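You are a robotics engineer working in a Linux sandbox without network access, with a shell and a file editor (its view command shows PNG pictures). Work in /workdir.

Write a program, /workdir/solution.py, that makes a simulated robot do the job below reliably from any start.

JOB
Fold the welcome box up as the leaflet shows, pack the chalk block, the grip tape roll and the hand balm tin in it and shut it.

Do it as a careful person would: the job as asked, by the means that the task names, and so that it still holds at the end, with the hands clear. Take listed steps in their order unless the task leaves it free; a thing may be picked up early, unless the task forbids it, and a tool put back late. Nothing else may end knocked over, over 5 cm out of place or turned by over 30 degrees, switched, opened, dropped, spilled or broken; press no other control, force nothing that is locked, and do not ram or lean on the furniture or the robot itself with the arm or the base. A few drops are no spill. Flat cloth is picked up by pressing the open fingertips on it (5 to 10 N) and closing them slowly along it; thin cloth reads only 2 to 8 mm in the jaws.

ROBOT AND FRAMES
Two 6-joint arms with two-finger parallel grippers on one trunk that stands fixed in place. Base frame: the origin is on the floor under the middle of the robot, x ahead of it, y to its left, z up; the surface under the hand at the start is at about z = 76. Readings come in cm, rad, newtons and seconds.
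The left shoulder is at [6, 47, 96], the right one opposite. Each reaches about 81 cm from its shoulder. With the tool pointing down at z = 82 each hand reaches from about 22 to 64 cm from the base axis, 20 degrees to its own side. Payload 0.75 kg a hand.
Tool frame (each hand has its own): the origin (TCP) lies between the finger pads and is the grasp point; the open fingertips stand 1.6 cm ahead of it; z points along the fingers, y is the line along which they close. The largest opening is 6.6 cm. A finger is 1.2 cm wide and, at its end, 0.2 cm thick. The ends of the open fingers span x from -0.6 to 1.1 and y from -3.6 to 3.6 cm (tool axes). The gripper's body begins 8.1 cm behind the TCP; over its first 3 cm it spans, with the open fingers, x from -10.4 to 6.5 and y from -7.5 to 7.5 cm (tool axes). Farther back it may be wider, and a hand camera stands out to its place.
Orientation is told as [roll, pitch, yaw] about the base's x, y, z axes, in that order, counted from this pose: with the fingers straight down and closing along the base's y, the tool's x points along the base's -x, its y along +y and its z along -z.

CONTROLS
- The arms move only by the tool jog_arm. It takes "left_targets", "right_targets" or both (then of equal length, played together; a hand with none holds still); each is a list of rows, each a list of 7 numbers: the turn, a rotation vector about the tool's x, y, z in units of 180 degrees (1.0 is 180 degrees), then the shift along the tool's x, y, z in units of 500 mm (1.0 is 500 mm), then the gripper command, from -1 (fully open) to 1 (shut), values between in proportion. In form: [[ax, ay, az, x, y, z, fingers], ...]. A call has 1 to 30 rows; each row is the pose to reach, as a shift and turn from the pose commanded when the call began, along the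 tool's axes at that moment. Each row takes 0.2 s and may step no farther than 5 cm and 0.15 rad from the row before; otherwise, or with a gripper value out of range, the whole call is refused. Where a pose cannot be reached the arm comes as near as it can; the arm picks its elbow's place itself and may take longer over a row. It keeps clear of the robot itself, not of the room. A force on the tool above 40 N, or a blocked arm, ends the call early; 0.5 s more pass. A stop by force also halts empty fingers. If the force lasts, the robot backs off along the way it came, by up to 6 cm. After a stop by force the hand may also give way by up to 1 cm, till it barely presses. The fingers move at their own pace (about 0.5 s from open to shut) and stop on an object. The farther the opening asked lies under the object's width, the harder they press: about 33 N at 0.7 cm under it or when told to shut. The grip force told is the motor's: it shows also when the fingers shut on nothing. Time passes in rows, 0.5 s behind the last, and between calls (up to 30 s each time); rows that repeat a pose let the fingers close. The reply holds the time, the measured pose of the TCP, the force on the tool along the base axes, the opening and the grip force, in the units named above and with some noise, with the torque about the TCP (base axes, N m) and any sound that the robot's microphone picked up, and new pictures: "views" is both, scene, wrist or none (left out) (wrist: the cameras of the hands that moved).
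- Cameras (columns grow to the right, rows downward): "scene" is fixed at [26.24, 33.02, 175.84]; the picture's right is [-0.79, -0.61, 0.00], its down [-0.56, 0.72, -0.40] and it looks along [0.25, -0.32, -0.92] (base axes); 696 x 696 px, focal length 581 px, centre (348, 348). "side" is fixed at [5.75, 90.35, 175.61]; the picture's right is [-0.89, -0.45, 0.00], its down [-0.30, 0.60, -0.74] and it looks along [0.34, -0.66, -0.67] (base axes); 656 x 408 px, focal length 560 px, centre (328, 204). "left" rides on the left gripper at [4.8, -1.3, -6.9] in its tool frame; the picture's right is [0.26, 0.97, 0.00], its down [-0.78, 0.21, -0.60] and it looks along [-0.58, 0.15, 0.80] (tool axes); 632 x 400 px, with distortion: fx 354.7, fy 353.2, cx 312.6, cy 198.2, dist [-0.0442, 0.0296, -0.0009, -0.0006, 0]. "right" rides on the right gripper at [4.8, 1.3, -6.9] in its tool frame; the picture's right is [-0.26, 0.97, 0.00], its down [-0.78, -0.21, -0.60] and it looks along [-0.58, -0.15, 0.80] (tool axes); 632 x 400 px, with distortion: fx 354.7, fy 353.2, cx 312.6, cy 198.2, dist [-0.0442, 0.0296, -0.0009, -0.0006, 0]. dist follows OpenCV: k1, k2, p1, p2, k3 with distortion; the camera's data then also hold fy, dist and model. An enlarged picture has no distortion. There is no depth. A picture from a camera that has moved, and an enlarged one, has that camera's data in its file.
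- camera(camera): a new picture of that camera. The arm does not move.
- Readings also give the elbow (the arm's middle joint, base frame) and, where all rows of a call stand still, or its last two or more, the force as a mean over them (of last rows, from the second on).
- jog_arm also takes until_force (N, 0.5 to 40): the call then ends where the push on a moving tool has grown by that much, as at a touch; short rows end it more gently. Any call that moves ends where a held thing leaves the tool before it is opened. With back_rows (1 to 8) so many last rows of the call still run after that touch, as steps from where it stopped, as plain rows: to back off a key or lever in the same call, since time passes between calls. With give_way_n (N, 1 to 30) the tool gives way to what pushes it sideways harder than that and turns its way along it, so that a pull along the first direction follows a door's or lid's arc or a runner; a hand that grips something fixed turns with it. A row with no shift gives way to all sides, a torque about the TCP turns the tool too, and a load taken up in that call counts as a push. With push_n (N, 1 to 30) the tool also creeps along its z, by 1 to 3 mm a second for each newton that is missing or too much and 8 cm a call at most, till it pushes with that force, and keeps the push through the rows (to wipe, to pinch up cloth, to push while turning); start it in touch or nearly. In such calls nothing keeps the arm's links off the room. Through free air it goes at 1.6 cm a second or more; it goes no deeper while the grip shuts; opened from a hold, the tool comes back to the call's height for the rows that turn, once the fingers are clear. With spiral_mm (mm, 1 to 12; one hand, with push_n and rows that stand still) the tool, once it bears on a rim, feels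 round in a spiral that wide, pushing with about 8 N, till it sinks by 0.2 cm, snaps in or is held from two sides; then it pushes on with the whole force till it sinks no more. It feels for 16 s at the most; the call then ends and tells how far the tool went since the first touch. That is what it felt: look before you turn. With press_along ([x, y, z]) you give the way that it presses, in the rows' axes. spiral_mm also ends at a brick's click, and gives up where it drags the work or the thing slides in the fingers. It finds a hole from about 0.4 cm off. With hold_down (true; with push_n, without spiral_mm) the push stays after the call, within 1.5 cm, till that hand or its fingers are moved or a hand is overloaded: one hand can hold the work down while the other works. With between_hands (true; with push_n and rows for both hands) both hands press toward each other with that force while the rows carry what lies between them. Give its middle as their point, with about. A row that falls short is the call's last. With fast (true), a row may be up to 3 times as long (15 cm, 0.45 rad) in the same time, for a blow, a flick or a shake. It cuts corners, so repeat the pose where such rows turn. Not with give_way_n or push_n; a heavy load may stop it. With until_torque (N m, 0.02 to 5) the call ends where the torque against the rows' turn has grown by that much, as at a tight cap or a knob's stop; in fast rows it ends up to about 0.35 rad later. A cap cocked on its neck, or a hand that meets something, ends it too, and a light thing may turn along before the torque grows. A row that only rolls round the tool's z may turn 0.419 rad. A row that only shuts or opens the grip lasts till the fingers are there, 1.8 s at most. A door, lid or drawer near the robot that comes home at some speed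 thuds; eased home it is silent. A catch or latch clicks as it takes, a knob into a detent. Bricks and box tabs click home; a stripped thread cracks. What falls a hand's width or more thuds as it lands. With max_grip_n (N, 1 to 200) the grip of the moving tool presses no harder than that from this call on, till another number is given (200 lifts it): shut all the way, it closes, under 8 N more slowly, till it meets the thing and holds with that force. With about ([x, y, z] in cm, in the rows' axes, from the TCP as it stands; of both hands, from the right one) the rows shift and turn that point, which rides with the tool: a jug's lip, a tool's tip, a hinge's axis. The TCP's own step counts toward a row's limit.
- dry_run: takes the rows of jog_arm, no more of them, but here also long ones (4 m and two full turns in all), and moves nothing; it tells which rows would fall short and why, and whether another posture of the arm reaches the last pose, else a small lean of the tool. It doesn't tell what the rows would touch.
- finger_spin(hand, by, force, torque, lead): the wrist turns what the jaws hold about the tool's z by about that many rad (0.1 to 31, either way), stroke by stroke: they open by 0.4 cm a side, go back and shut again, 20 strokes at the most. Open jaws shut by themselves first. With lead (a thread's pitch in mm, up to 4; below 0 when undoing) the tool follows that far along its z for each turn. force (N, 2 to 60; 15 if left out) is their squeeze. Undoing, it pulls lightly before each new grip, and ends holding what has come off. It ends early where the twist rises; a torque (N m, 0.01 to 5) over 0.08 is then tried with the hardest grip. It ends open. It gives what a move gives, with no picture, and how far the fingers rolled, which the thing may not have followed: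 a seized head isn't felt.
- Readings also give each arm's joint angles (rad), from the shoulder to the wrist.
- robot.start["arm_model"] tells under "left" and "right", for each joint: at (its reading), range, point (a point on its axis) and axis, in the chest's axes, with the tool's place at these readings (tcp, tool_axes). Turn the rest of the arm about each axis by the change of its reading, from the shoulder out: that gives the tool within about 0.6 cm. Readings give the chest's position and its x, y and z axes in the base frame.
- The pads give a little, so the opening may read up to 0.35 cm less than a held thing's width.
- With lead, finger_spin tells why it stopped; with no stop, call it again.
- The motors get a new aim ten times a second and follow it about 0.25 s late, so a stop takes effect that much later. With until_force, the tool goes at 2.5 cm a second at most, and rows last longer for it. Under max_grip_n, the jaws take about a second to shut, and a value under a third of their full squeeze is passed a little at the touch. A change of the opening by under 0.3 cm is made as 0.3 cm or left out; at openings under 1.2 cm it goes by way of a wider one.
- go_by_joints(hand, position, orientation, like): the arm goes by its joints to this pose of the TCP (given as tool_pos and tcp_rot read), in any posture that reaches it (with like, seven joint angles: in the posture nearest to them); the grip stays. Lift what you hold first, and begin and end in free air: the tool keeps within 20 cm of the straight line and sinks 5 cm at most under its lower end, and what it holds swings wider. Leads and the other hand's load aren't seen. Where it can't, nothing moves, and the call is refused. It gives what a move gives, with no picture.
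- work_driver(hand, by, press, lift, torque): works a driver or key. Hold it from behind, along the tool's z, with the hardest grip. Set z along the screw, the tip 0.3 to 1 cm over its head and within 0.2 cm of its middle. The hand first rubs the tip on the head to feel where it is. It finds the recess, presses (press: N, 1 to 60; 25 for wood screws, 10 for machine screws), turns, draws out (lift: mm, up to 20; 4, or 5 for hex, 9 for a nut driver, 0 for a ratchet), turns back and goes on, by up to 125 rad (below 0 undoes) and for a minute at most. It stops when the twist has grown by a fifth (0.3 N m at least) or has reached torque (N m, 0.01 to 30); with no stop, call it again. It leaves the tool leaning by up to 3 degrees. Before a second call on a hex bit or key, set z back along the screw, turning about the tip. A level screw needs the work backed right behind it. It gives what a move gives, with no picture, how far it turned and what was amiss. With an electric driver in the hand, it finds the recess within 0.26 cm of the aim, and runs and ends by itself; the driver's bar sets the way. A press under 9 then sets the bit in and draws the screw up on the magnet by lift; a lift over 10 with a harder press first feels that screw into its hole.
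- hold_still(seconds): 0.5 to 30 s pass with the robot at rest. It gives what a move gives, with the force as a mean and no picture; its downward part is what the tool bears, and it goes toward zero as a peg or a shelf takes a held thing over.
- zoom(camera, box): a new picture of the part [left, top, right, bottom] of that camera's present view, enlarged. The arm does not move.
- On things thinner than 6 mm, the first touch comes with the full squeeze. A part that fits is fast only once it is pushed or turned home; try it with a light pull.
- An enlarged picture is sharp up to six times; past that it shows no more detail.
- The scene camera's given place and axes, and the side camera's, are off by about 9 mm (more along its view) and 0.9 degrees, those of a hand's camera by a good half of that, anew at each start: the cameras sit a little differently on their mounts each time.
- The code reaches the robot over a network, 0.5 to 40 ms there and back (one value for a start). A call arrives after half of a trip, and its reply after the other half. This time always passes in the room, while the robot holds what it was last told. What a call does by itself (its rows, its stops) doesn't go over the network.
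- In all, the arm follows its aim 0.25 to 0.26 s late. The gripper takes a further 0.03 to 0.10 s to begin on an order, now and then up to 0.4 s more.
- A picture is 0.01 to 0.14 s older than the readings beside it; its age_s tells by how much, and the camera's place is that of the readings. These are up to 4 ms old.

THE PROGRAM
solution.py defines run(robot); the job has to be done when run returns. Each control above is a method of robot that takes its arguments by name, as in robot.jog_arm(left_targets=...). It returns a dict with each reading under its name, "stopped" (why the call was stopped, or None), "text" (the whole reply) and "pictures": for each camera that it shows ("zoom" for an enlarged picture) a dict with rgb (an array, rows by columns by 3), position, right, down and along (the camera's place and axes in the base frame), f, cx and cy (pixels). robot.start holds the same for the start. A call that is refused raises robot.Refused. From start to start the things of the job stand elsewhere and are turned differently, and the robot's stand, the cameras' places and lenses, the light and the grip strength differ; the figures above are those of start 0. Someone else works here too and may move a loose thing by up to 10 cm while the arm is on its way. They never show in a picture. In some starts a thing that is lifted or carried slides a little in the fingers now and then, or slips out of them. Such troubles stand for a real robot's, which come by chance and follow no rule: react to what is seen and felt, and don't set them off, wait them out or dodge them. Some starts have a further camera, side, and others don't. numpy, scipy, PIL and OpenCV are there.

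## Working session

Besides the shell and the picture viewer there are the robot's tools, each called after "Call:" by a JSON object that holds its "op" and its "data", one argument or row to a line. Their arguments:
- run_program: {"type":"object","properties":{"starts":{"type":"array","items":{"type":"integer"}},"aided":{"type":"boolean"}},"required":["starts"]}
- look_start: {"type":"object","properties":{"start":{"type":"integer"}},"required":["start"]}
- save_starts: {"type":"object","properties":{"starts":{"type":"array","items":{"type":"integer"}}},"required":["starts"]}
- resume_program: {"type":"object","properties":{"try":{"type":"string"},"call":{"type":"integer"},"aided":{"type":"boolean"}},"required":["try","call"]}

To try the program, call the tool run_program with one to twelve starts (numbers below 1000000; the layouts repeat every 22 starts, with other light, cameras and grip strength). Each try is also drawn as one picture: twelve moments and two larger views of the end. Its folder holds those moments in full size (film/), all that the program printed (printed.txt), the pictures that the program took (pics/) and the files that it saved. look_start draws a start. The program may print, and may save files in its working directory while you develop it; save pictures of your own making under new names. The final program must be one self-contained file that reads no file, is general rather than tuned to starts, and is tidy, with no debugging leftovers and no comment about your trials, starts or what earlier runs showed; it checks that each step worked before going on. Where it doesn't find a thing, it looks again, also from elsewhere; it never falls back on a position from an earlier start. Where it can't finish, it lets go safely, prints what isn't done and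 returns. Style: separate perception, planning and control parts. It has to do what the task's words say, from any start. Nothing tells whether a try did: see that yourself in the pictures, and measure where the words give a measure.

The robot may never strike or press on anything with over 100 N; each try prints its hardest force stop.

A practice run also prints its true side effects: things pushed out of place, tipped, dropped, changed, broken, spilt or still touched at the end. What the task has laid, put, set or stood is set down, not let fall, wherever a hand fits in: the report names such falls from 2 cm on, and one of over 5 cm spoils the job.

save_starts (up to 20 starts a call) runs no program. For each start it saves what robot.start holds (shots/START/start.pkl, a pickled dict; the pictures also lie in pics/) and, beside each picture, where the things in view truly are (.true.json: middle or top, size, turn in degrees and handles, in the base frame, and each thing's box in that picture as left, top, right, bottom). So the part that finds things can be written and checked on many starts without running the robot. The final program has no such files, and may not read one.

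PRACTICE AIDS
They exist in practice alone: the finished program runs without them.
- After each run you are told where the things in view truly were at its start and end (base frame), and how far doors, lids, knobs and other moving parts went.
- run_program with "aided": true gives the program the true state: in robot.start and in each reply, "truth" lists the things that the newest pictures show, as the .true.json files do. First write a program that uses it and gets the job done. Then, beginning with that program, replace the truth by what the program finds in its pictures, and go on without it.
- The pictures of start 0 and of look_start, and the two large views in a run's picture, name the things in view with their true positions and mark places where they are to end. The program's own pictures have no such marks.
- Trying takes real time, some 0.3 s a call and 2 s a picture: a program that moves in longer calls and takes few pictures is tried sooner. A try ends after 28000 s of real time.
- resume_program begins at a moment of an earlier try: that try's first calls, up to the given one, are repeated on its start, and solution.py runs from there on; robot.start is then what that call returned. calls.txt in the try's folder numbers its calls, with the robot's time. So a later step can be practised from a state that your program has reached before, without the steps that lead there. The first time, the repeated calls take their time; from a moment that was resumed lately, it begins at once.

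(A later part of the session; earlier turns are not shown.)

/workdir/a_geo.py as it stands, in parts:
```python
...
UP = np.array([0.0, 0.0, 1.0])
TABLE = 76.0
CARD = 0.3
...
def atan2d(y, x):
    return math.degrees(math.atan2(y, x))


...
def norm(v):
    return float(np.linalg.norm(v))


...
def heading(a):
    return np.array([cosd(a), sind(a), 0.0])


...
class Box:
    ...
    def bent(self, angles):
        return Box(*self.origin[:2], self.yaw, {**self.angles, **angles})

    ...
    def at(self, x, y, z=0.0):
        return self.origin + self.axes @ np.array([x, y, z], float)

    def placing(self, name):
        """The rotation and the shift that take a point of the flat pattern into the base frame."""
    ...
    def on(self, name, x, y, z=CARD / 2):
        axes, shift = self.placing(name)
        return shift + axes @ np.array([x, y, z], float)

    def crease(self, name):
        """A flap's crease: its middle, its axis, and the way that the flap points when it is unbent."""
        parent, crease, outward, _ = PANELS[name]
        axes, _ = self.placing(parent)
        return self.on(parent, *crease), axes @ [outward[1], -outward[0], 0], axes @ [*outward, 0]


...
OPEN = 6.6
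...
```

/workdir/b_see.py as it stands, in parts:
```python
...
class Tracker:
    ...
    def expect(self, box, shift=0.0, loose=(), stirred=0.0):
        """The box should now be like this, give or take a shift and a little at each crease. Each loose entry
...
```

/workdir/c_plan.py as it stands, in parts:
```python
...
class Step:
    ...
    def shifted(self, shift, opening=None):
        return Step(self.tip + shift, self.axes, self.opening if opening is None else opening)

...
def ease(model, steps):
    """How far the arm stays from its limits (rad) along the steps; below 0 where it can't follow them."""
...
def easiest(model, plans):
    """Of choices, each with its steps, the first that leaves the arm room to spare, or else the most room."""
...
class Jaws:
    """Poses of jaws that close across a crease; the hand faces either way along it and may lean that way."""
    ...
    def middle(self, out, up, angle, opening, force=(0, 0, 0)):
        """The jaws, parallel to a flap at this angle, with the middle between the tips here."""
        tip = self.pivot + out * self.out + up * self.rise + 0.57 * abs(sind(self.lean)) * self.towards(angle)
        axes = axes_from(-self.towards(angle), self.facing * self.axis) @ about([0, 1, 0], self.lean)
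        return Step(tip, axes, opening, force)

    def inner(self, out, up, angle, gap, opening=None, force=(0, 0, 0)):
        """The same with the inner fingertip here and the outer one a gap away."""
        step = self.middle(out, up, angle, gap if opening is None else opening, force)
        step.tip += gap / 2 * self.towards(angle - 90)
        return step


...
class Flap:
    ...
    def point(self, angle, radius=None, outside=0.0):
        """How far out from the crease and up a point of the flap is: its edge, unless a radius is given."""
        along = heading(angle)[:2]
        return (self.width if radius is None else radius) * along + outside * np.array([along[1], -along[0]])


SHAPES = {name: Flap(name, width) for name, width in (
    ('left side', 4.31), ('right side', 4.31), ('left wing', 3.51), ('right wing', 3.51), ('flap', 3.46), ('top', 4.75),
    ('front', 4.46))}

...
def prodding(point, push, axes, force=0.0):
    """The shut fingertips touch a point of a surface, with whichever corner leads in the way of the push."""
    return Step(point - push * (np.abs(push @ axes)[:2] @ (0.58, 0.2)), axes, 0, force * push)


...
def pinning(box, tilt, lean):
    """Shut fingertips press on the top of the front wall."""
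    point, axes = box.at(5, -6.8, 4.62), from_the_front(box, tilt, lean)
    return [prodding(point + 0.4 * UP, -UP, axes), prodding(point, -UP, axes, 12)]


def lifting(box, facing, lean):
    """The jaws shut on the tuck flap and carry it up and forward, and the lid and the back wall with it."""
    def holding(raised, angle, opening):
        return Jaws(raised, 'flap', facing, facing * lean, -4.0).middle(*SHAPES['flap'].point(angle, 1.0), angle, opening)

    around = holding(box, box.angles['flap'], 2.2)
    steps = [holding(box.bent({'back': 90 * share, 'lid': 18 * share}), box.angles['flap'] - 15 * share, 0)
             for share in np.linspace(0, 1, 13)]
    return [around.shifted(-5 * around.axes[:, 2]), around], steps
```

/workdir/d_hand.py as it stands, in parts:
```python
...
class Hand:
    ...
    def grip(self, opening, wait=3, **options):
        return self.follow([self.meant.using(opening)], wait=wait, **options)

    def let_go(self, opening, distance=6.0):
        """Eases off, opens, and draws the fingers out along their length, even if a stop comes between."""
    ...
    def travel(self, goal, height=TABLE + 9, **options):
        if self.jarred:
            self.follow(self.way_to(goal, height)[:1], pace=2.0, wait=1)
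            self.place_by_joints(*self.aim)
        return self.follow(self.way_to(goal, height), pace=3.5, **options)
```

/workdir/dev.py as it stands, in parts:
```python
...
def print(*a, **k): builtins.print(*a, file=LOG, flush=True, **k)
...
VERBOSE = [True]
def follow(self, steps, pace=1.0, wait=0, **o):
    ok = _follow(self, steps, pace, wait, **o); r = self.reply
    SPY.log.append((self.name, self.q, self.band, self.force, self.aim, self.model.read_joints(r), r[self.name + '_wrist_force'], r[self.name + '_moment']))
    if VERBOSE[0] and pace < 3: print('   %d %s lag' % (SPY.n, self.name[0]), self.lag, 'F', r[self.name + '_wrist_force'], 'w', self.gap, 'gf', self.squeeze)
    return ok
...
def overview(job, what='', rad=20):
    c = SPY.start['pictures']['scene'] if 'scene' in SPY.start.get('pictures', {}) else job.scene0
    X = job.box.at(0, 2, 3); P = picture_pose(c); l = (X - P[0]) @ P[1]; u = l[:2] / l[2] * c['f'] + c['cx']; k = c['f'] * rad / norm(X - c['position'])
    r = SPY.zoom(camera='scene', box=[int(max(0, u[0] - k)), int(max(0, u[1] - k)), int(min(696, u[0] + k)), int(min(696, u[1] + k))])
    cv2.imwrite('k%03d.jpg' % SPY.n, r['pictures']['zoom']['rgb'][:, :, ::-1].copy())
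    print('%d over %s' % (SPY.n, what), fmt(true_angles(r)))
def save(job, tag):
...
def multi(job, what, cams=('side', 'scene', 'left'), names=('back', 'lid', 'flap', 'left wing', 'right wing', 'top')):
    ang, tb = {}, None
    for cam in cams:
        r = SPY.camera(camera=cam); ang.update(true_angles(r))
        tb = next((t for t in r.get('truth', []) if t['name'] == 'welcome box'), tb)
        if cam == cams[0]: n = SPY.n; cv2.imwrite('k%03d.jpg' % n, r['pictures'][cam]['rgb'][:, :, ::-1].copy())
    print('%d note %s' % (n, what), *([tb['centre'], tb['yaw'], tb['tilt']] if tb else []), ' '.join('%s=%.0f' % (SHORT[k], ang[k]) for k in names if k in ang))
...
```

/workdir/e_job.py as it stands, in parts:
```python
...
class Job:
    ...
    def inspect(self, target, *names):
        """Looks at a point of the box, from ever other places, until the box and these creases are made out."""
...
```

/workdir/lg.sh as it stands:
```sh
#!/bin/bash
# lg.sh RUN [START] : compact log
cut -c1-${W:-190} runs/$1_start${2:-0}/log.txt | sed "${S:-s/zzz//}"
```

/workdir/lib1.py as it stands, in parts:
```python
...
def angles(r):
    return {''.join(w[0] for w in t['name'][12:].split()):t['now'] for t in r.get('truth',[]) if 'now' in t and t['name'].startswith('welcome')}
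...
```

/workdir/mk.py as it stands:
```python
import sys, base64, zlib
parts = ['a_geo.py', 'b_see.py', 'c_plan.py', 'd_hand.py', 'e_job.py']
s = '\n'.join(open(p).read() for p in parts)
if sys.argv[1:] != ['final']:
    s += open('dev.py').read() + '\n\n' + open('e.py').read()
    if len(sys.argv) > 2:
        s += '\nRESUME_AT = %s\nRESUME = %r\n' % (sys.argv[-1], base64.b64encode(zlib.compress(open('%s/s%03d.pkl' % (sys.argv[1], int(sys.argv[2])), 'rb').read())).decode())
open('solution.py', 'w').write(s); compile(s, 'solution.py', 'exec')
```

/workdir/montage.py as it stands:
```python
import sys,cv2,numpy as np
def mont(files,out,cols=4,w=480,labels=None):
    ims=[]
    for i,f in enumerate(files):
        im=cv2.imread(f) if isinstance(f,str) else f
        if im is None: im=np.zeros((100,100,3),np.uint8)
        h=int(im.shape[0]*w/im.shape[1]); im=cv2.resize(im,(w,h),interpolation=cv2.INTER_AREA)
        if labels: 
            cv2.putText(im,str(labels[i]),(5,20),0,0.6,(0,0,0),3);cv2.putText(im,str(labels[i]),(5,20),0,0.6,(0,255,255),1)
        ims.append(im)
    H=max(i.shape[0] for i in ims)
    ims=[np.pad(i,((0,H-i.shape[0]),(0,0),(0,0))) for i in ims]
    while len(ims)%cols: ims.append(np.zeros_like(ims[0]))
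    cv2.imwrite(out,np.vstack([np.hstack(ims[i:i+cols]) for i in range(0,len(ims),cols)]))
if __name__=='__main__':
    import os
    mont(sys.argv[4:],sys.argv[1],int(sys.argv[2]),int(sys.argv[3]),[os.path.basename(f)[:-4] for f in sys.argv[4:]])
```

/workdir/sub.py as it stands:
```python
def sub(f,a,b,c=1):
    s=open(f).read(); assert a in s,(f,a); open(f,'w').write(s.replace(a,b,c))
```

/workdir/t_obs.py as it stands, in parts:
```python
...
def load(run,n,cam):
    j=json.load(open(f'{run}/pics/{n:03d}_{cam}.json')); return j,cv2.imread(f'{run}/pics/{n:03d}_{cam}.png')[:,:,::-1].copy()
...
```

View /workdir/start0/pics/000_scene.png

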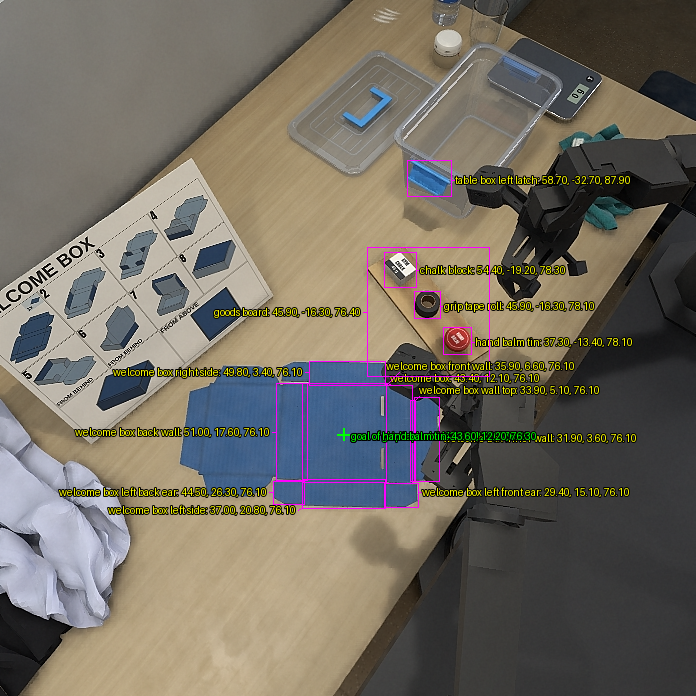

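```bash
cd /workdir; ls; ls runs/059_start0; python3 -c "
import json;d=json.load(open('shots/0/pics/000_scene.true.json'));print(json.dumps(d)[:5000])"
```

```text
a_geo.py
b_see.py
b_see_old.py
c_plan.py
cal0.py
d_hand.py
dev.py
e.py
e_job.py
e_roll.py
fit0.py
fitarm.py
geo.py
lg.sh
lib0.py
lib1.py
mk.py
mk.sh
montage.py
pics
plot.py
rect.py
runs
shots
solution.py
start0
sub.py
t2.py
t3.py
t_find.py
t_log.py
t_obs.py
t_plan.py
t_see.py
top.py
v
calls.txt
film
film.png
k496.jpg
k498.jpg
k503.jpg
k509.jpg
k515.jpg
k521.jpg
k523.jpg
k528.jpg
k536.jpg
k538.jpg
k542.jpg
k546.jpg
k550.jpg
k555.jpg
k560.jpg
k567.jpg
log.pkl
log.txt
o503.pkl
o515.pkl
o528.pkl
o567.pkl
pics
printed.txt
s503.pkl
s515.pkl
s528.pkl
s567.pkl
solution.py
{"time_s": 0.0, "things": [{"name": "welcome box", "centre": [43.4, 12.1, 76.1], "size": [17.3, 14.3, 0.3], "yaw": -54.0, "tilt": 0, "foot_top_z": [76.0, 76.3], "box": [302, 383, 386, 482]}, {"name": "chalk block", "centre": [54.4, -19.2, 78.3], "size": [5.0, 4.0, 2.8], "yaw": 165.0, "tilt": 0, "foot_top_z": [76.9, 79.7], "box": [384, 252, 416, 287]}, {"name": "welcome box inside", "top": [43.6, 12.2, 76.3], "size": [14.6, 10.6], "yaw": -54.0}, {"name": "grip tape roll", "centre": [45.9, -16.3, 78.1], "size": [4.5, 4.6, 2.5], "yaw": 161.0, "tilt": 0, "foot_top_z": [76.9, 79.4], "box": [414, 291, 440, 318]}, {"name": "hand balm tin", "centre": [37.3, -13.4, 78.1], "size": [4.7, 4.7, 2.4], "yaw": 161.0, "tilt": 0, "foot_top_z": [76.9, 79.3], "box": [443, 327, 471, 354]}, {"name": "welcome box left front ear", "centre": [29.4, 15.1, 76.1], "handles": [[28.2, 13.2, 76.1]], "moves": "turns", "axis": [-0.59, 0.81, 0.0], "pivot": [31.5, 16.8, 76.1], "now": -0.0, "shut_open": [90.0, 0.0], "box": [384, 483, 418, 507]}, {"name": "welcome box inner wall", "centre":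 [31.9, 3.6, 76.1], "handles": [[30.9, 2.9, 76.1]], "moves": "turns", "axis": [-0.59, 0.81, 0.0], "pivot": [33.6, 4.9, 76.1], "now": 0.0, "shut_open": [90.0, 0.0], "box": [414, 397, 439, 481]}, {"name": "welcome box wall top", "centre": [33.9, 5.1, 76.1], "moves": "turns", "axis": [-0.59, 0.81, 0.0], "pivot": [34.2, 5.3, 76.1], "now": 0.0, "shut_open": [90.0, 0.0], "box": [410, 400, 415, 481]}, {"name": "goods board", "centre": [45.9, -16.3, 76.4], "size": [27.0, 9.0, 0.9], "yaw": 161.0, "tilt": 0, "foot_top_z": [76.0, 76.9], "box": [367, 247, 489, 376]}, {"name": "welcome box front wall", "centre": [35.9, 6.6, 76.1], "moves": "turns", "axis": [-0.59, 0.81, 0.0], "pivot": [37.7, 7.8, 76.1], "now": -0.0, "shut_open": [90.0, 0.0], "box": [386, 385, 412, 483]}, {"name": "welcome box right front ear", "centre": [42.1, -2.3, 76.1], "handles": [[40.2, -3.2, 76.1]], "moves": "turns", "axis": [-0.59, 0.81, 0.0], "pivot": [44.4, -0.7, 76.1], "now": -0.0, "shut_open": [90.0, 0.0]}, {"name": "welcome box left side", "centre": [37.0, 20.8, 76.1], "moves": "turns", "axis": [0.81, 0.59, 0.0], "pivot": [38.3, 19.1, 76.1], "now": 0.0, "shut_open": [90.0, 0.0], "box": [302, 479, 385, 508]}, {"name": "table box left latch", "centre": [58.7, -32.7, 87.9], "handles": [[58.7, -32.8, 87.1]], "moves": "turns", "axis": [-1.0, -0.02, 0.0], "pivot": [58.7, -33.4, 89.8], "now": 148.0, "shut_open": [0.0, 150.0], "box": [407, 160, 451, 196]}, {"name": "welcome box right side", "centre": [49.8, 3.4, 76.1], "moves": "turns", "axis": [-0.81, -0.59, 0.0], "pivot": [48.6, 5.1, 76.1], "now": -0.0, "shut_open": [90.0, 0.0], "box": [309, 361, 385, 385]}, {"name": "welcome box left back ear", "centre": [44.5, 26.3, 76.1], "handles": [[46.5, 26.6, 76.1]], "moves": "turns", "axis": [0.59, -0.81, 0.0], "pivot":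 [42.5, 24.9, 76.1], "now": 0.0, "shut_open": [90.0, 0.0], "box": [273, 481, 304, 504]}, {"name": "welcome box back wall", "centre": [51.0, 17.6, 76.1], "moves": "turns", "axis": [0.59, -0.81, 0.0], "pivot": [49.2, 16.3, 76.1], "now": -0.0, "shut_open": [90.0, 0.0], "box": [276, 383, 307, 480]}]}
```

```bash
cd /workdir; python3 montage.py v/m.png 3 520 runs/059_start0/k5{38,42,50,55,60,67}.jpg; W=260 ./lg.sh 059 | tail -32
```

```text
496 note bent to 150 [41.0, 18.3, 76.1] -20.0 0 lbe=141 ls=89 inner=95 top=84 front=89 rbe=71 lw=94 rs=89 rw=98
498 note dwelt [41.0, 18.3, 76.1] -19.0 0 lbe=142 ls=89 inner=95 top=84 front=89 rbe=71 lw=94 rs=89 rw=98
503 t1260 see left ok [329 333] [ 41.3  17.8 -20.4] front=89 top=81? inner=96? flap=61 ls=88 lfe=90? lbe=85 lw=94 rs=90 rfe=90? rbe=71 rw=100 | true [40.5, 17.9] -20.0  lbe=84 ls=89 lw=94 top=84 inner=95 front=89 rbe=71 rs=89 flap=61
  >> 508 stopped in row 12 (left hand): the held thing left the tool; the commanded pose is now the measured one
509 note bent to 150 [41.4, 17.3, 76.1] -18.0 0 rbe=129 rs=89 inner=95 lbe=84 top=84 front=89 rw=98 ls=89 lw=94
515 t1280 see left ok [125 128] [ 41.8  15.8 -22.1] front=89 top=79? inner=96? flap=60 ls=88 lfe=90? lbe=85 lw=94 rs=89 rfe=90? rbe=78 rw=99 | true [41.1, 16.0] -22.0  rbe=78 lbe=84 rs=89 top=84 rw=98 ls=89 inner=95 front=89 lw=94
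521 note bent to 150 [41.7, 15.2, 76.1] -17.0 0 rbe=143 rs=89 inner=95 top=84 front=89 lbe=84 rw=98 ls=89 lw=94
523 note dwelt [41.8, 15.2, 76.1] -17.0 0 rbe=143 rs=89 inner=94 top=84 front=89 lbe=84 rw=98 ls=89 lw=94
528 t1306 see left ok [131 132] [ 42.4  14.8 -18. ] front=89 top=78? inner=96? flap=60 ls=88 lfe=90? lbe=85 lw=94 rs=89 rfe=90? rbe=85 rw=99 | true [41.6, 15.0] -18.0  rbe=85 rs=89 lbe=84 top=84 inner=94 rw=98 front=89 ls=89 lw=94
== SAVED 528 ears
(30, 10) 0.3184337260444903
(-1, 25) 0.39616972585940036
   532 r lag [ 0.04 -0.22 -0.29] F [-13.2, -18.6, 1.2] w 0.0 gf 23.0
   533 r lag [ 0.08 -0.24 -0.33] F [3.7, 6.4, 25.2] w 0.0 gf 23.6
   534 l lag [ 0.37 -0.03  0.2 ] F [-2.5, 0.5, 5.4] w 2.3 gf 0.1
   535 l lag [ 0.31 -0.01  0.16] F [-4.6, -2.7, 4.0] w 0.22 gf 19.8
536 note clamped [41.6, 15.0, 76.1] -18.0 0 flap=60 top=85 front=90 inner=94 lw=94 rs=89 rw=98 rbe=85 ls=89
   537 l lag [-0.09  0.09 -0.13] F [8.8, 0.6, -4.8] w 0.22 gf 19.8
538 note lift 3 [41.5, 14.9, 76.2] -17.0 1 back=14 lid=12 flap=56 rbe=85
   541 l lag [0.07 0.19 0.08] F [-6.8, 7.1, 0.9] w 0.22 gf 19.9
542 note lift 6 [41.6, 15.0, 76.2] -17.0 1 lid=14 flap=53 lbe=84 rbe=85
   545 l lag [0.11 0.15 0.17] F [-4.8, 11.2, 0.1] w 0.22 gf 19.8
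546 note lift 9 [41.6, 15.0, 76.2] -17.0 0 back=67 lid=12 flap=50 lbe=88 rbe=88
   549 l lag [ 0.09 -0.03  0.19] F [-3.3, 12.8, 2.6] w 0.22 gf 19.7
550 note lift 12 [41.6, 15.0, 76.1] -17.0 0 back=91 lid=16 flap=47 rbe=90
   554 l lag [-0.    0.09  0.16] F [8.5, -7.5, -1.0] w 0.22 gf 19.7
555 note back [41.6, 15.0, 76.1] -17.0 0 back=55 lid=6 flap=53 lw=94 rw=98 top=85
   558 l lag [0.02 0.11 0.18] F [1.0, -1.2, 1.1] w 3.02 gf 0.3
   559 l lag [-0.02 -0.07 -0.05] F [2.3, 0.2, -8.3] w 3.02 gf 0.0
560 note off [41.6, 15.0, 76.2] -17.0 0 back=46 lid=5 flap=54 lw=94 top=85
   563 r lag [ 0.1  -0.05  0.12] F [11.6, 15.8, -1.6] w 0.0 gf 22.6
567 t1361 see left ok [163 164] [ 42.3  14.9 -17.3] front=89 top=82? inner=95? back=42 lid=4 flap=54 ls=89 lfe=90? lbe=85 lw=94 rs=89 rfe=90? rbe=85 rw=98 | true [41.6, 15.0] -17.0  top=85 front=89 inner=94 lw=94 lfe=90 flap=54 lid=4 rs=89 lbe=85 rw=98 ls=89
```

View /workdir/v/m.png

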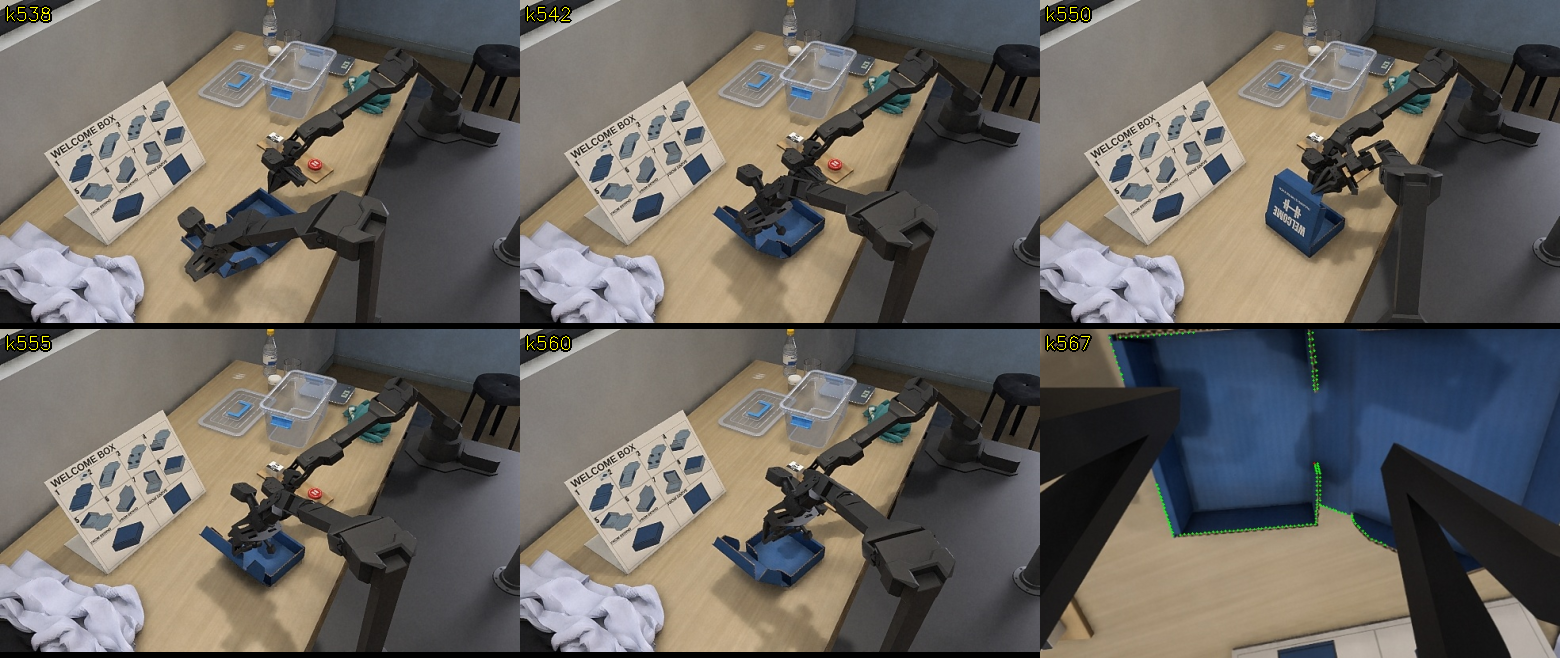

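```bash
cd /workdir
python3 - <<'E'
from sub import sub
s=open('c_plan.py').read()
i=s.index('def lifting(')
s=s[:i]+'''def lifting(box, facing, lean):
    """The jaws shut on the tuck flap and carry it up and forward: the back wall stands up, then the lid's crease is
    bent. Returns the steps to the flap, those up to the upright wall, and those on to where it is let go."""
    def holding(back, lid, opening=0):
        angle = box.angles['flap'] - 0.14 * max(back + lid - box.angles['back'] - box.angles['lid'], 0)
        jaws = Jaws(box.bent({'back': back, 'lid': lid}), 'flap', facing, facing * lean, -4.0)
        return jaws.middle(*SHAPES['flap'].point(angle, 1.0), angle, opening)

    def path(*corners):
        return [holding(*angles) for a, b in zip(corners, corners[1:]) for angles in np.linspace(a, b, 9)]

    start = box.angles['back'], box.angles['lid']
    around = holding(*start, 2.2)
    return [around.shifted(-5 * around.axes[:, 2]), around], path(start, (90, 18)), path((90, 18), (42, 65), (48, 32))


def cupping(box, facing, lean):
    """One tip wipes the lid over and down while the other comes to stand behind the back wall.
    Returns the steps to the lid, and those of the stroke by the lid's angle."""
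    jaws, gap, behind = Jaws(box, 'back', facing, facing * lean), 6.2, np.array([0.25, 2.95])

    def face(back, lid, radius):
        return 4.31 * heading(back)[:2] + SHAPES['lid'].point(back + lid, radius, CARD / 2)

    back, lid = box.angles['back'], box.angles['lid']
    near = jaws.inner(*face(back, lid, 4.3) + 0.8 * heading(back + lid - 90)[:2], min(back + lid - 30, 48), gap)
    stroke = {30: jaws.inner(*face(90, 30, 3.9), 50, gap), 46: jaws.inner(*face(90, 46, 4.4), 52, gap)}
    for lid in (62, 68, 78, 84, 90):
        tip = min((face(90, lid, radius) for radius in np.arange(4, 7, 0.05)), key=lambda at: abs(norm(at - behind) - gap))
        stroke[lid] = jaws.inner(*tip, atan2d(*((behind - tip) * (1, -1))), gap)
    return [near.shifted(-5 * near.axes[:, 2]), near], stroke


def tucking(box, facing, lean):
    """Shut fingertips hold the front wall down, then push the tuck flap behind it, then press the lid home.
    Returns the steps of these three."""
    axes = Jaws(box, 'front', facing, facing * lean).middle(0, 0, 45, 0).axes

    def on_flap(lid, flap, clear, force):
        shut = box.bent({'back': 90, 'lid': lid, 'flap': flap})
        push = shut.placing('flap')[0][:, 2]
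        return prodding(shut.on('flap', 0, 26.7, 0) - clear * push, push, axes, force)

    def pressing(point, force):
        return [prodding(point + 0.6 * UP, -UP, axes), prodding(point, -UP, axes, force)]

    tuck = [on_flap(68, box.angles['flap'], 1.2, 0)]
    tuck += [on_flap(68, flap, 0, force) for flap, force in np.linspace((box.angles['flap'], 0), (108, 5), 6)]
    return pressing(box.at(0, -6.85, 4.62), 12), tuck + [on_flap(78, 108, 0, 5)], pressing(box.at(0, -5.0, 4.62), 12)
'''
s=s.replace("('front', 4.46))}","('front', 4.46), ('lid', 13.33))}")
open('c_plan.py','w').write(s)
E
cat > e.py <<'E'
def trial(job):
    left, right = job.left, job.right
    box = job.box
    N = ('back', 'lid', 'flap', 'left wing', 'right wing', 'left back ear', 'right back ear')
    plans = {(t, l): pinning(box, t, l) for t in range(25, 55, 5) for l in (10, 20, 30)}
    c = easiest(right.model, plans); pin = plans[c]; print(c, ease(right.model, pin))
    plans = {(f, l): lifting(box, f, l) for l in (25, 15) for f in (1, -1)}
    c = easiest(left.model, {k: p[0] + p[1] + p[2] for k, p in plans.items()}); setting, lift, crease = plans[c]; print(c, ease(left.model, lift + crease))
    VERBOSE[0] = False
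    left.travel(setting[0], box.height + 4)
    right.travel(pin[0].shifted(-9 * pin[0].axes[:, 2], 0), TABLE + 18)
    right.follow(pin[:1], pace=1.5); right.follow(pin[1:], wait=2)
    left.follow(setting[1:], pace=1.0); left.follow(lift[:1], wait=4, max_grip_n=20)
    left.follow(lift + crease[:9], wait=5); job.multi('creased', names=N)
    left.follow(crease[9:], wait=1)
    left.grip(3.0); left.follow([crease[-1].shifted(-6 * crease[-1].axes[:, 2], 3.0)], pace=1.5); job.multi('off', names=N)
    right.follow([pin[0], pin[0].shifted(-9 * pin[0].axes[:, 2])], pace=1.5)
    job.tracker.expect(job.box.bent({'back': 48, 'lid': 30}), 0.5, [(('back',), 25, 70), (('lid',), 5, 55)], 2.0); job.inspect(job.box.at(0, 5, 4), 'back', 'lid')
    save(job, 'raised')
    shut(job)

def shut(job):
    left, right = job.left, job.right
    N = ('back', 'lid', 'flap', 'left wing', 'right wing', 'left back ear', 'right back ear')
    VERBOSE[0] = True
    box = job.box
    plans = {(f, l): cupping(box, f, l) for l in (0, 15, -15, 30, -30) for f in (1, -1)}
    c = easiest(left.model, {k: p[0] + list(p[1].values()) for k, p in plans.items()}); setting, stroke = plans[c]; print(c, ease(left.model, setting + list(stroke.values())))
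    plans = {(f, l): tucking(box, f, l) for l in (0, 15, -15, 30, -30) for f in (1, -1)}
    c = easiest(right.model, {k: sum(p, []) for k, p in plans.items()}); pin, tuck, press = plans[c]; print(c, ease(right.model, pin + tuck + press))
    left.travel(setting[0], box.height + 3)
    right.travel(pin[0].shifted(-6 * pin[0].axes[:, 2], 0), TABLE + 18)
    right.follow(pin[:1], pace=1.5); right.follow(pin[1:], wait=2)
    left.follow(setting[1:], pace=1.5); job.multi('near', names=N)
    for a in (30, 46, 62):
        left.follow([stroke[a]], pace=0.6, wait=1); job.multi('lid %d' % a, names=N)
    right.follow([pin[0], pin[0].shifted(-5 * pin[0].axes[:, 2] - 1.5 * box.axes[:, 1])], pace=1.0)
    left.follow([stroke[68]], pace=0.5, wait=1); job.multi('lid 68', names=N)
    right.follow(tuck[:1], pace=1.0)
    right.follow(tuck[1:-1], pace=0.4, wait=2); job.multi('flap in', names=N)
    right.follow(tuck[-1:], pace=0.4, wait=2); job.multi('flap down', names=N)
    left.follow([stroke[78]], pace=0.4, wait=1)
    right.follow([tuck[-1].shifted(-3 * tuck[-1].axes[:, 2])], pace=0.6, wait=1); job.multi('right off', names=N)
    left.follow([stroke[84], stroke[90]], pace=0.4, wait=1); job.multi('left down', names=N)
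    right.follow([press[0].shifted(2 * UP), press[0]], pace=1.0); right.follow(press[1:], wait=3); job.multi('pressed', names=N)
    SPY.hold_still(seconds=8)
    left.let_go(OPEN)
    right.follow([press[0], press[0].shifted(-8 * press[0].axes[:, 2])], pace=1.0, wait=3); job.multi('off', names=N)
    SPY.hold_still(seconds=8); overview(job)
E
python3 mk.py runs/059_start0 567
```

```text
(no output)
```

Call:
{"op": "resume_program", "data": {
  "try": "runs/059_start0",
  "call": 567,
  "aided": true
}}

```text
start 0: the program ran to its end; ended at 1462 s after 79 calls; force stops 1, the hardest at 40 N; side effects: welcome roll is still touched; welcome lid is still touched; picture: runs/060_start0/film.png
truly, at the start (base frame, cm): welcome box middle [43.4, 12.1, 76.1], turned -54.0 degrees; chalk block middle [54.4, -19.2, 78.3], turned 165.0 degrees; welcome box inside top [43.6, 12.2, 76.3], turned -54.0 degrees; grip tape roll middle [45.9, -16.3, 78.1], turned 161.0 degrees; hand balm tin middle [37.3, -13.4, 78.1], turned 161.0 degrees; welcome box left front ear middle [29.4, 15.1, 76.1], turned to -0.0 degrees (shut 90.0, open 0.0); welcome box inner wall middle [31.9, 3.6, 76.1], turned to 0.0 degrees (shut 90.0, open 0.0); welcome box wall top middle [33.9, 5.1, 76.1], turned to 0.0 degrees (shut 90.0, open 0.0); goods board middle [45.9, -16.3, 76.4], turned 161.0 degrees; welcome box front wall middle [35.9, 6.6, 76.1], turned to -0.0 degrees (shut 90.0, open 0.0); welcome box right front ear middle [42.1, -2.3, 76.1], turned to -0.0 degrees (shut 90.0, open 0.0); welcome box left side middle [37.0, 20.8, 76.1], turned to 0.0 degrees (shut 90.0, open 0.0); table box left latch middle [58.7, -32.7, 87.9], turned to 148.0 degrees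 (shut 0.0, open 150.0); welcome box right side middle [49.8, 3.4, 76.1], turned to -0.0 degrees (shut 90.0, open 0.0); welcome box left back ear middle [44.5, 26.3, 76.1], turned to 0.0 degrees (shut 90.0, open 0.0); welcome box back wall middle [51.0, 17.6, 76.1], turned to -0.0 degrees (shut 90.0, open 0.0)
truly, at the end (base frame, cm): welcome box middle [36.7, 11.2, 81.2], turned -30.0 degrees; chalk block middle [54.4, -19.2, 78.3], turned 165.0 degrees; welcome box inside top [36.8, 11.4, 81.3], turned -30.0 degrees; grip tape roll middle [45.9, -16.3, 78.1], turned 161.0 degrees; hand balm tin middle [37.3, -13.4, 78.1], turned 161.0 degrees; welcome box wall top middle [34.6, 6.8, 87.7], turned to 94.2 degrees (shut 90.0, open 0.0); welcome box front wall middle [34.0, 5.9, 85.8], turned to 89.3 degrees (shut 90.0, open 0.0); welcome box inner wall middle [34.3, 6.5, 85.5], turned to 84.8 degrees (shut 90.0, open 0.0); welcome box left front ear middle [29.0, 9.2, 86.0], turned to 89.5 degrees (shut 90.0, open 0.0); welcome box lid middle [42.1, 19.6, 88.0], turned to 49.9 degrees (shut 90.0, open 0.0); welcome box lid flap middle [41.7, 18.0, 95.5], turned to 61.9 degrees (shut 90.0, open 0.0); welcome box right lid wing middle [48.2, 14.2, 87.8], turned to 98.0 degrees (shut 90.0, open 0.0); welcome box left side middle [29.8, 16.1, 83.7], turned to 89.7 degrees (shut 90.0, open 0.0); welcome box left lid wing middle [34.3, 22.2, 88.8], turned to 93.6 degrees (shut 90.0, open 0.0); welcome box right side middle [44.7, 7.5, 82.7], turned to 89.7 degrees (shut 90.0, open 0.0); welcome box back wall middle [40.9, 18.4, 80.0], turned to 61.4 degrees (shut 90.0, open 0.0)
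truly, parts that move: welcome box left front ear turns from 90 (shut) to 0 (open) degrees: -0 at the start, -0 to 90.8 on the way, 89.5 at the end; welcome box inner wall turns from 90 (shut) to 0 (open) degrees: 0 at the start, 0 to 94.7 on the way, 84.8 at the end; welcome box wall top turns from 90 (shut) to 0 (open) degrees: 0 at the start, 0 to 94.2 on the way, 94.2 at the end; welcome box front wall turns from 90 (shut) to 0 (open) degrees: -0 at the start, -0 to 90.7 on the way, 89.3 at the end; welcome box right front ear turns from 90 (shut) to 0 (open) degrees: -0 at the start, -0 to -0 on the way, -0 at the end; welcome box left side turns from 90 (shut) to 0 (open) degrees: 0 at the start, 0 to 89.8 on the way, 89.7 at the end; table box left latch turns from 0 (shut) to 150 (open) degrees: 148 at the start, 148 to 148 on the way, 148 at the end; welcome box right side turns from 90 (shut) to 0 (open) degrees: -0 at the start, -0 to 89.7 on the way, 89.7 at the end
```

```bash
cd /workdir; W=260 S='s/[rl][f]e=[0-9?]* *//g;s/\(front\|[lr]s\)=[0-9?]* *//g' ./lg.sh 060
```

```text
resume off [0.06 0.14 0.  ] 0 {}
(30, 10) 0.3139985633374256
(-1, 25) 0.509063889704283
578 note creased [41.7, 15.0, 76.1] -18.0 0 back=58 lid=46 flap=51 lw=94 rw=98 lbe=87 rbe=87
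584 note off [41.7, 15.0, 76.2] -17.0 0 back=48 lid=22 flap=52 lw=94 rw=98 lbe=86 rbe=86
589 t1395 see left ok [218 224] [ 42.4  14.9 -17.6] top=77? inner=95? back=45 lid=22 flap=53 lbe=85 lw=94 rbe=85 rw=98 | true [41.7, 15.0] -17.0  top=85 flap=52 inner=94 lw=94 lid=21 rw=98 lbe=85
== SAVED 589 raised
(-1, 0) 0.4810135186305209
(-1, -30) 0.3369584636540087
   592 r lag [ 0.05 -0.19 -0.22] F [-6.8, -13.9, 5.1] w 0.0 gf 23.1
   593 r lag [ 0.13 -0.08 -0.21] F [-4.9, -9.9, 24.7] w 0.0 gf 24.0
   594 l lag [-0.07  0.1  -0.04] F [2.0, 0.9, 4.9] w 6.19 gf 0.2
595 note near [41.7, 15.1, 76.1] -17.0 0 back=46 lid=21 flap=52 lw=94 rw=98 lbe=86 rbe=86
   598 l lag [-0.03  0.22 -0.15] F [15.1, -1.3, -5.9] w 6.19 gf 0.0
599 note lid 30 [41.7, 15.1, 76.1] -17.0 0 back=90 lid=29 flap=52 lw=94 rw=98 lbe=90 rbe=90
   602 l lag [ 0.04  0.44 -0.16] F [9.0, 0.8, -6.0] w 6.19 gf 0.1
603 note lid 46 [41.7, 15.1, 76.1] -17.0 0 back=91 lid=43 flap=52 lw=94 rw=98
   606 l lag [ 0.09  0.43 -0.08] F [0.8, 3.9, 6.3] w 6.19 gf 0.0
607 note lid 62 [41.7, 15.1, 76.1] -17.0 0 back=91 lid=60 flap=52 lw=94 rw=98
   610 r lag [ 0.18 -0.01 -0.17] F [5.8, 13.6, -7.5] w 0.0 gf 25.2
   611 l lag [0.2  0.13 0.1 ] F [0.2, 2.8, -5.8] w 6.19 gf 0.0
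612 note lid 68 [37.9, 10.0, 78.1] -22.0 16 back=79 lid=39 flap=52 lw=94 rw=98 lbe=89
   615 r lag [-0.13 -0.21 -0.38] F [-8.7, -18.5, 4.3] w 0.0 gf 24.3
   616 r lag [-0.15 -0.26 -0.79] F [-9.4, -26.9, 3.8] w 0.0 gf 24.5
617 note flap in [41.7, 15.0, 77.3] -20.0 9 back=91 lid=67 flap=66 lw=94 rw=98
   620 r lag [-0.15  0.34  0.32] F [-0.9, -0.6, 4.1] w 0.0 gf 24.9
621 note flap down [42.0, 15.7, 76.6] -21.0 4 back=91 lid=66 flap=62 lw=94 rw=98
   624 l lag [1.   0.53 1.3 ] F [1.7, 9.1, 4.1] w 6.16 gf 0.1
   625 r lag [ 0.16 -0.09 -0.26] F [7.5, 17.3, -9.0] w 0.0 gf 25.0
626 note right off [40.6, 13.4, 77.3] -26.0 9 back=86 lid=72 flap=50 lw=94 rw=98
   629 l lag [ 0.88 -0.2   2.14] F [-7.7, 10.1, 23.7] w 6.23 gf 0.3
630 note left down [40.7, 13.1, 77.2] -27.0 8 back=85 lid=77 flap=47 lw=94 rw=98
  >> 633 stopped in row 7 (right hand): the force on the tool passed its limit at 40 N (the readings are from after the stop); the commanded pose is now the measured one
   633 r lag [0. 0. 0.] F [2.6, 5.8, -0.6] w 0.0 gf 24.9
   634 r lag [-0.34 -0.21 -0.27] F [-10.2, -16.5, 20.4] w 0.0 gf 24.3
635 note pressed [43.0, 16.1, 76.1] -29.0 0 back=91 lid=67 flap=68 lw=94 rw=98
   639 l lag [2.08 1.31 2.6 ] F [1.3, -0.8, -7.8] w 6.59 gf 0.1
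   640 l lag [1.66 1.37 2.46] F [0.0, -0.3, -7.2] w 6.59 gf 0.1
   641 r lag [0.03 0.1  1.6 ] F [4.7, 14.9, -5.7] w 0.0 gf 23.2
642 note off [36.8, 11.2, 81.1] -30.0 23 back=63 lid=50 flap=62 lw=94 rw=98 lbe=88
646 over  top=94 inner=85 lid=50 flap=62 rw=98 lw=94 back=61
```

```bash
cd /workdir; python3 - <<'E'
import cv2,numpy as np
ims=[]
for n in (595,599,603,607,612,617,621,626,630,635,642):
    im=cv2.imread('runs/060_start0/k%03d.jpg'%n)[130:330,250:450]; im=cv2.resize(im,None,fx=2,fy=2,interpolation=cv2.INTER_CUBIC); cv2.putText(im,str(n),(5,20),0,.7,(0,255,255),2); ims.append(im)
ims.append(cv2.resize(cv2.imread('runs/060_start0/k646.jpg'),(400,400)))
cv2.imwrite('v/m.png',np.vstack([np.hstack(ims[i:i+4]) for i in (0,4,8)]))
E
```

```text
(no output)
```

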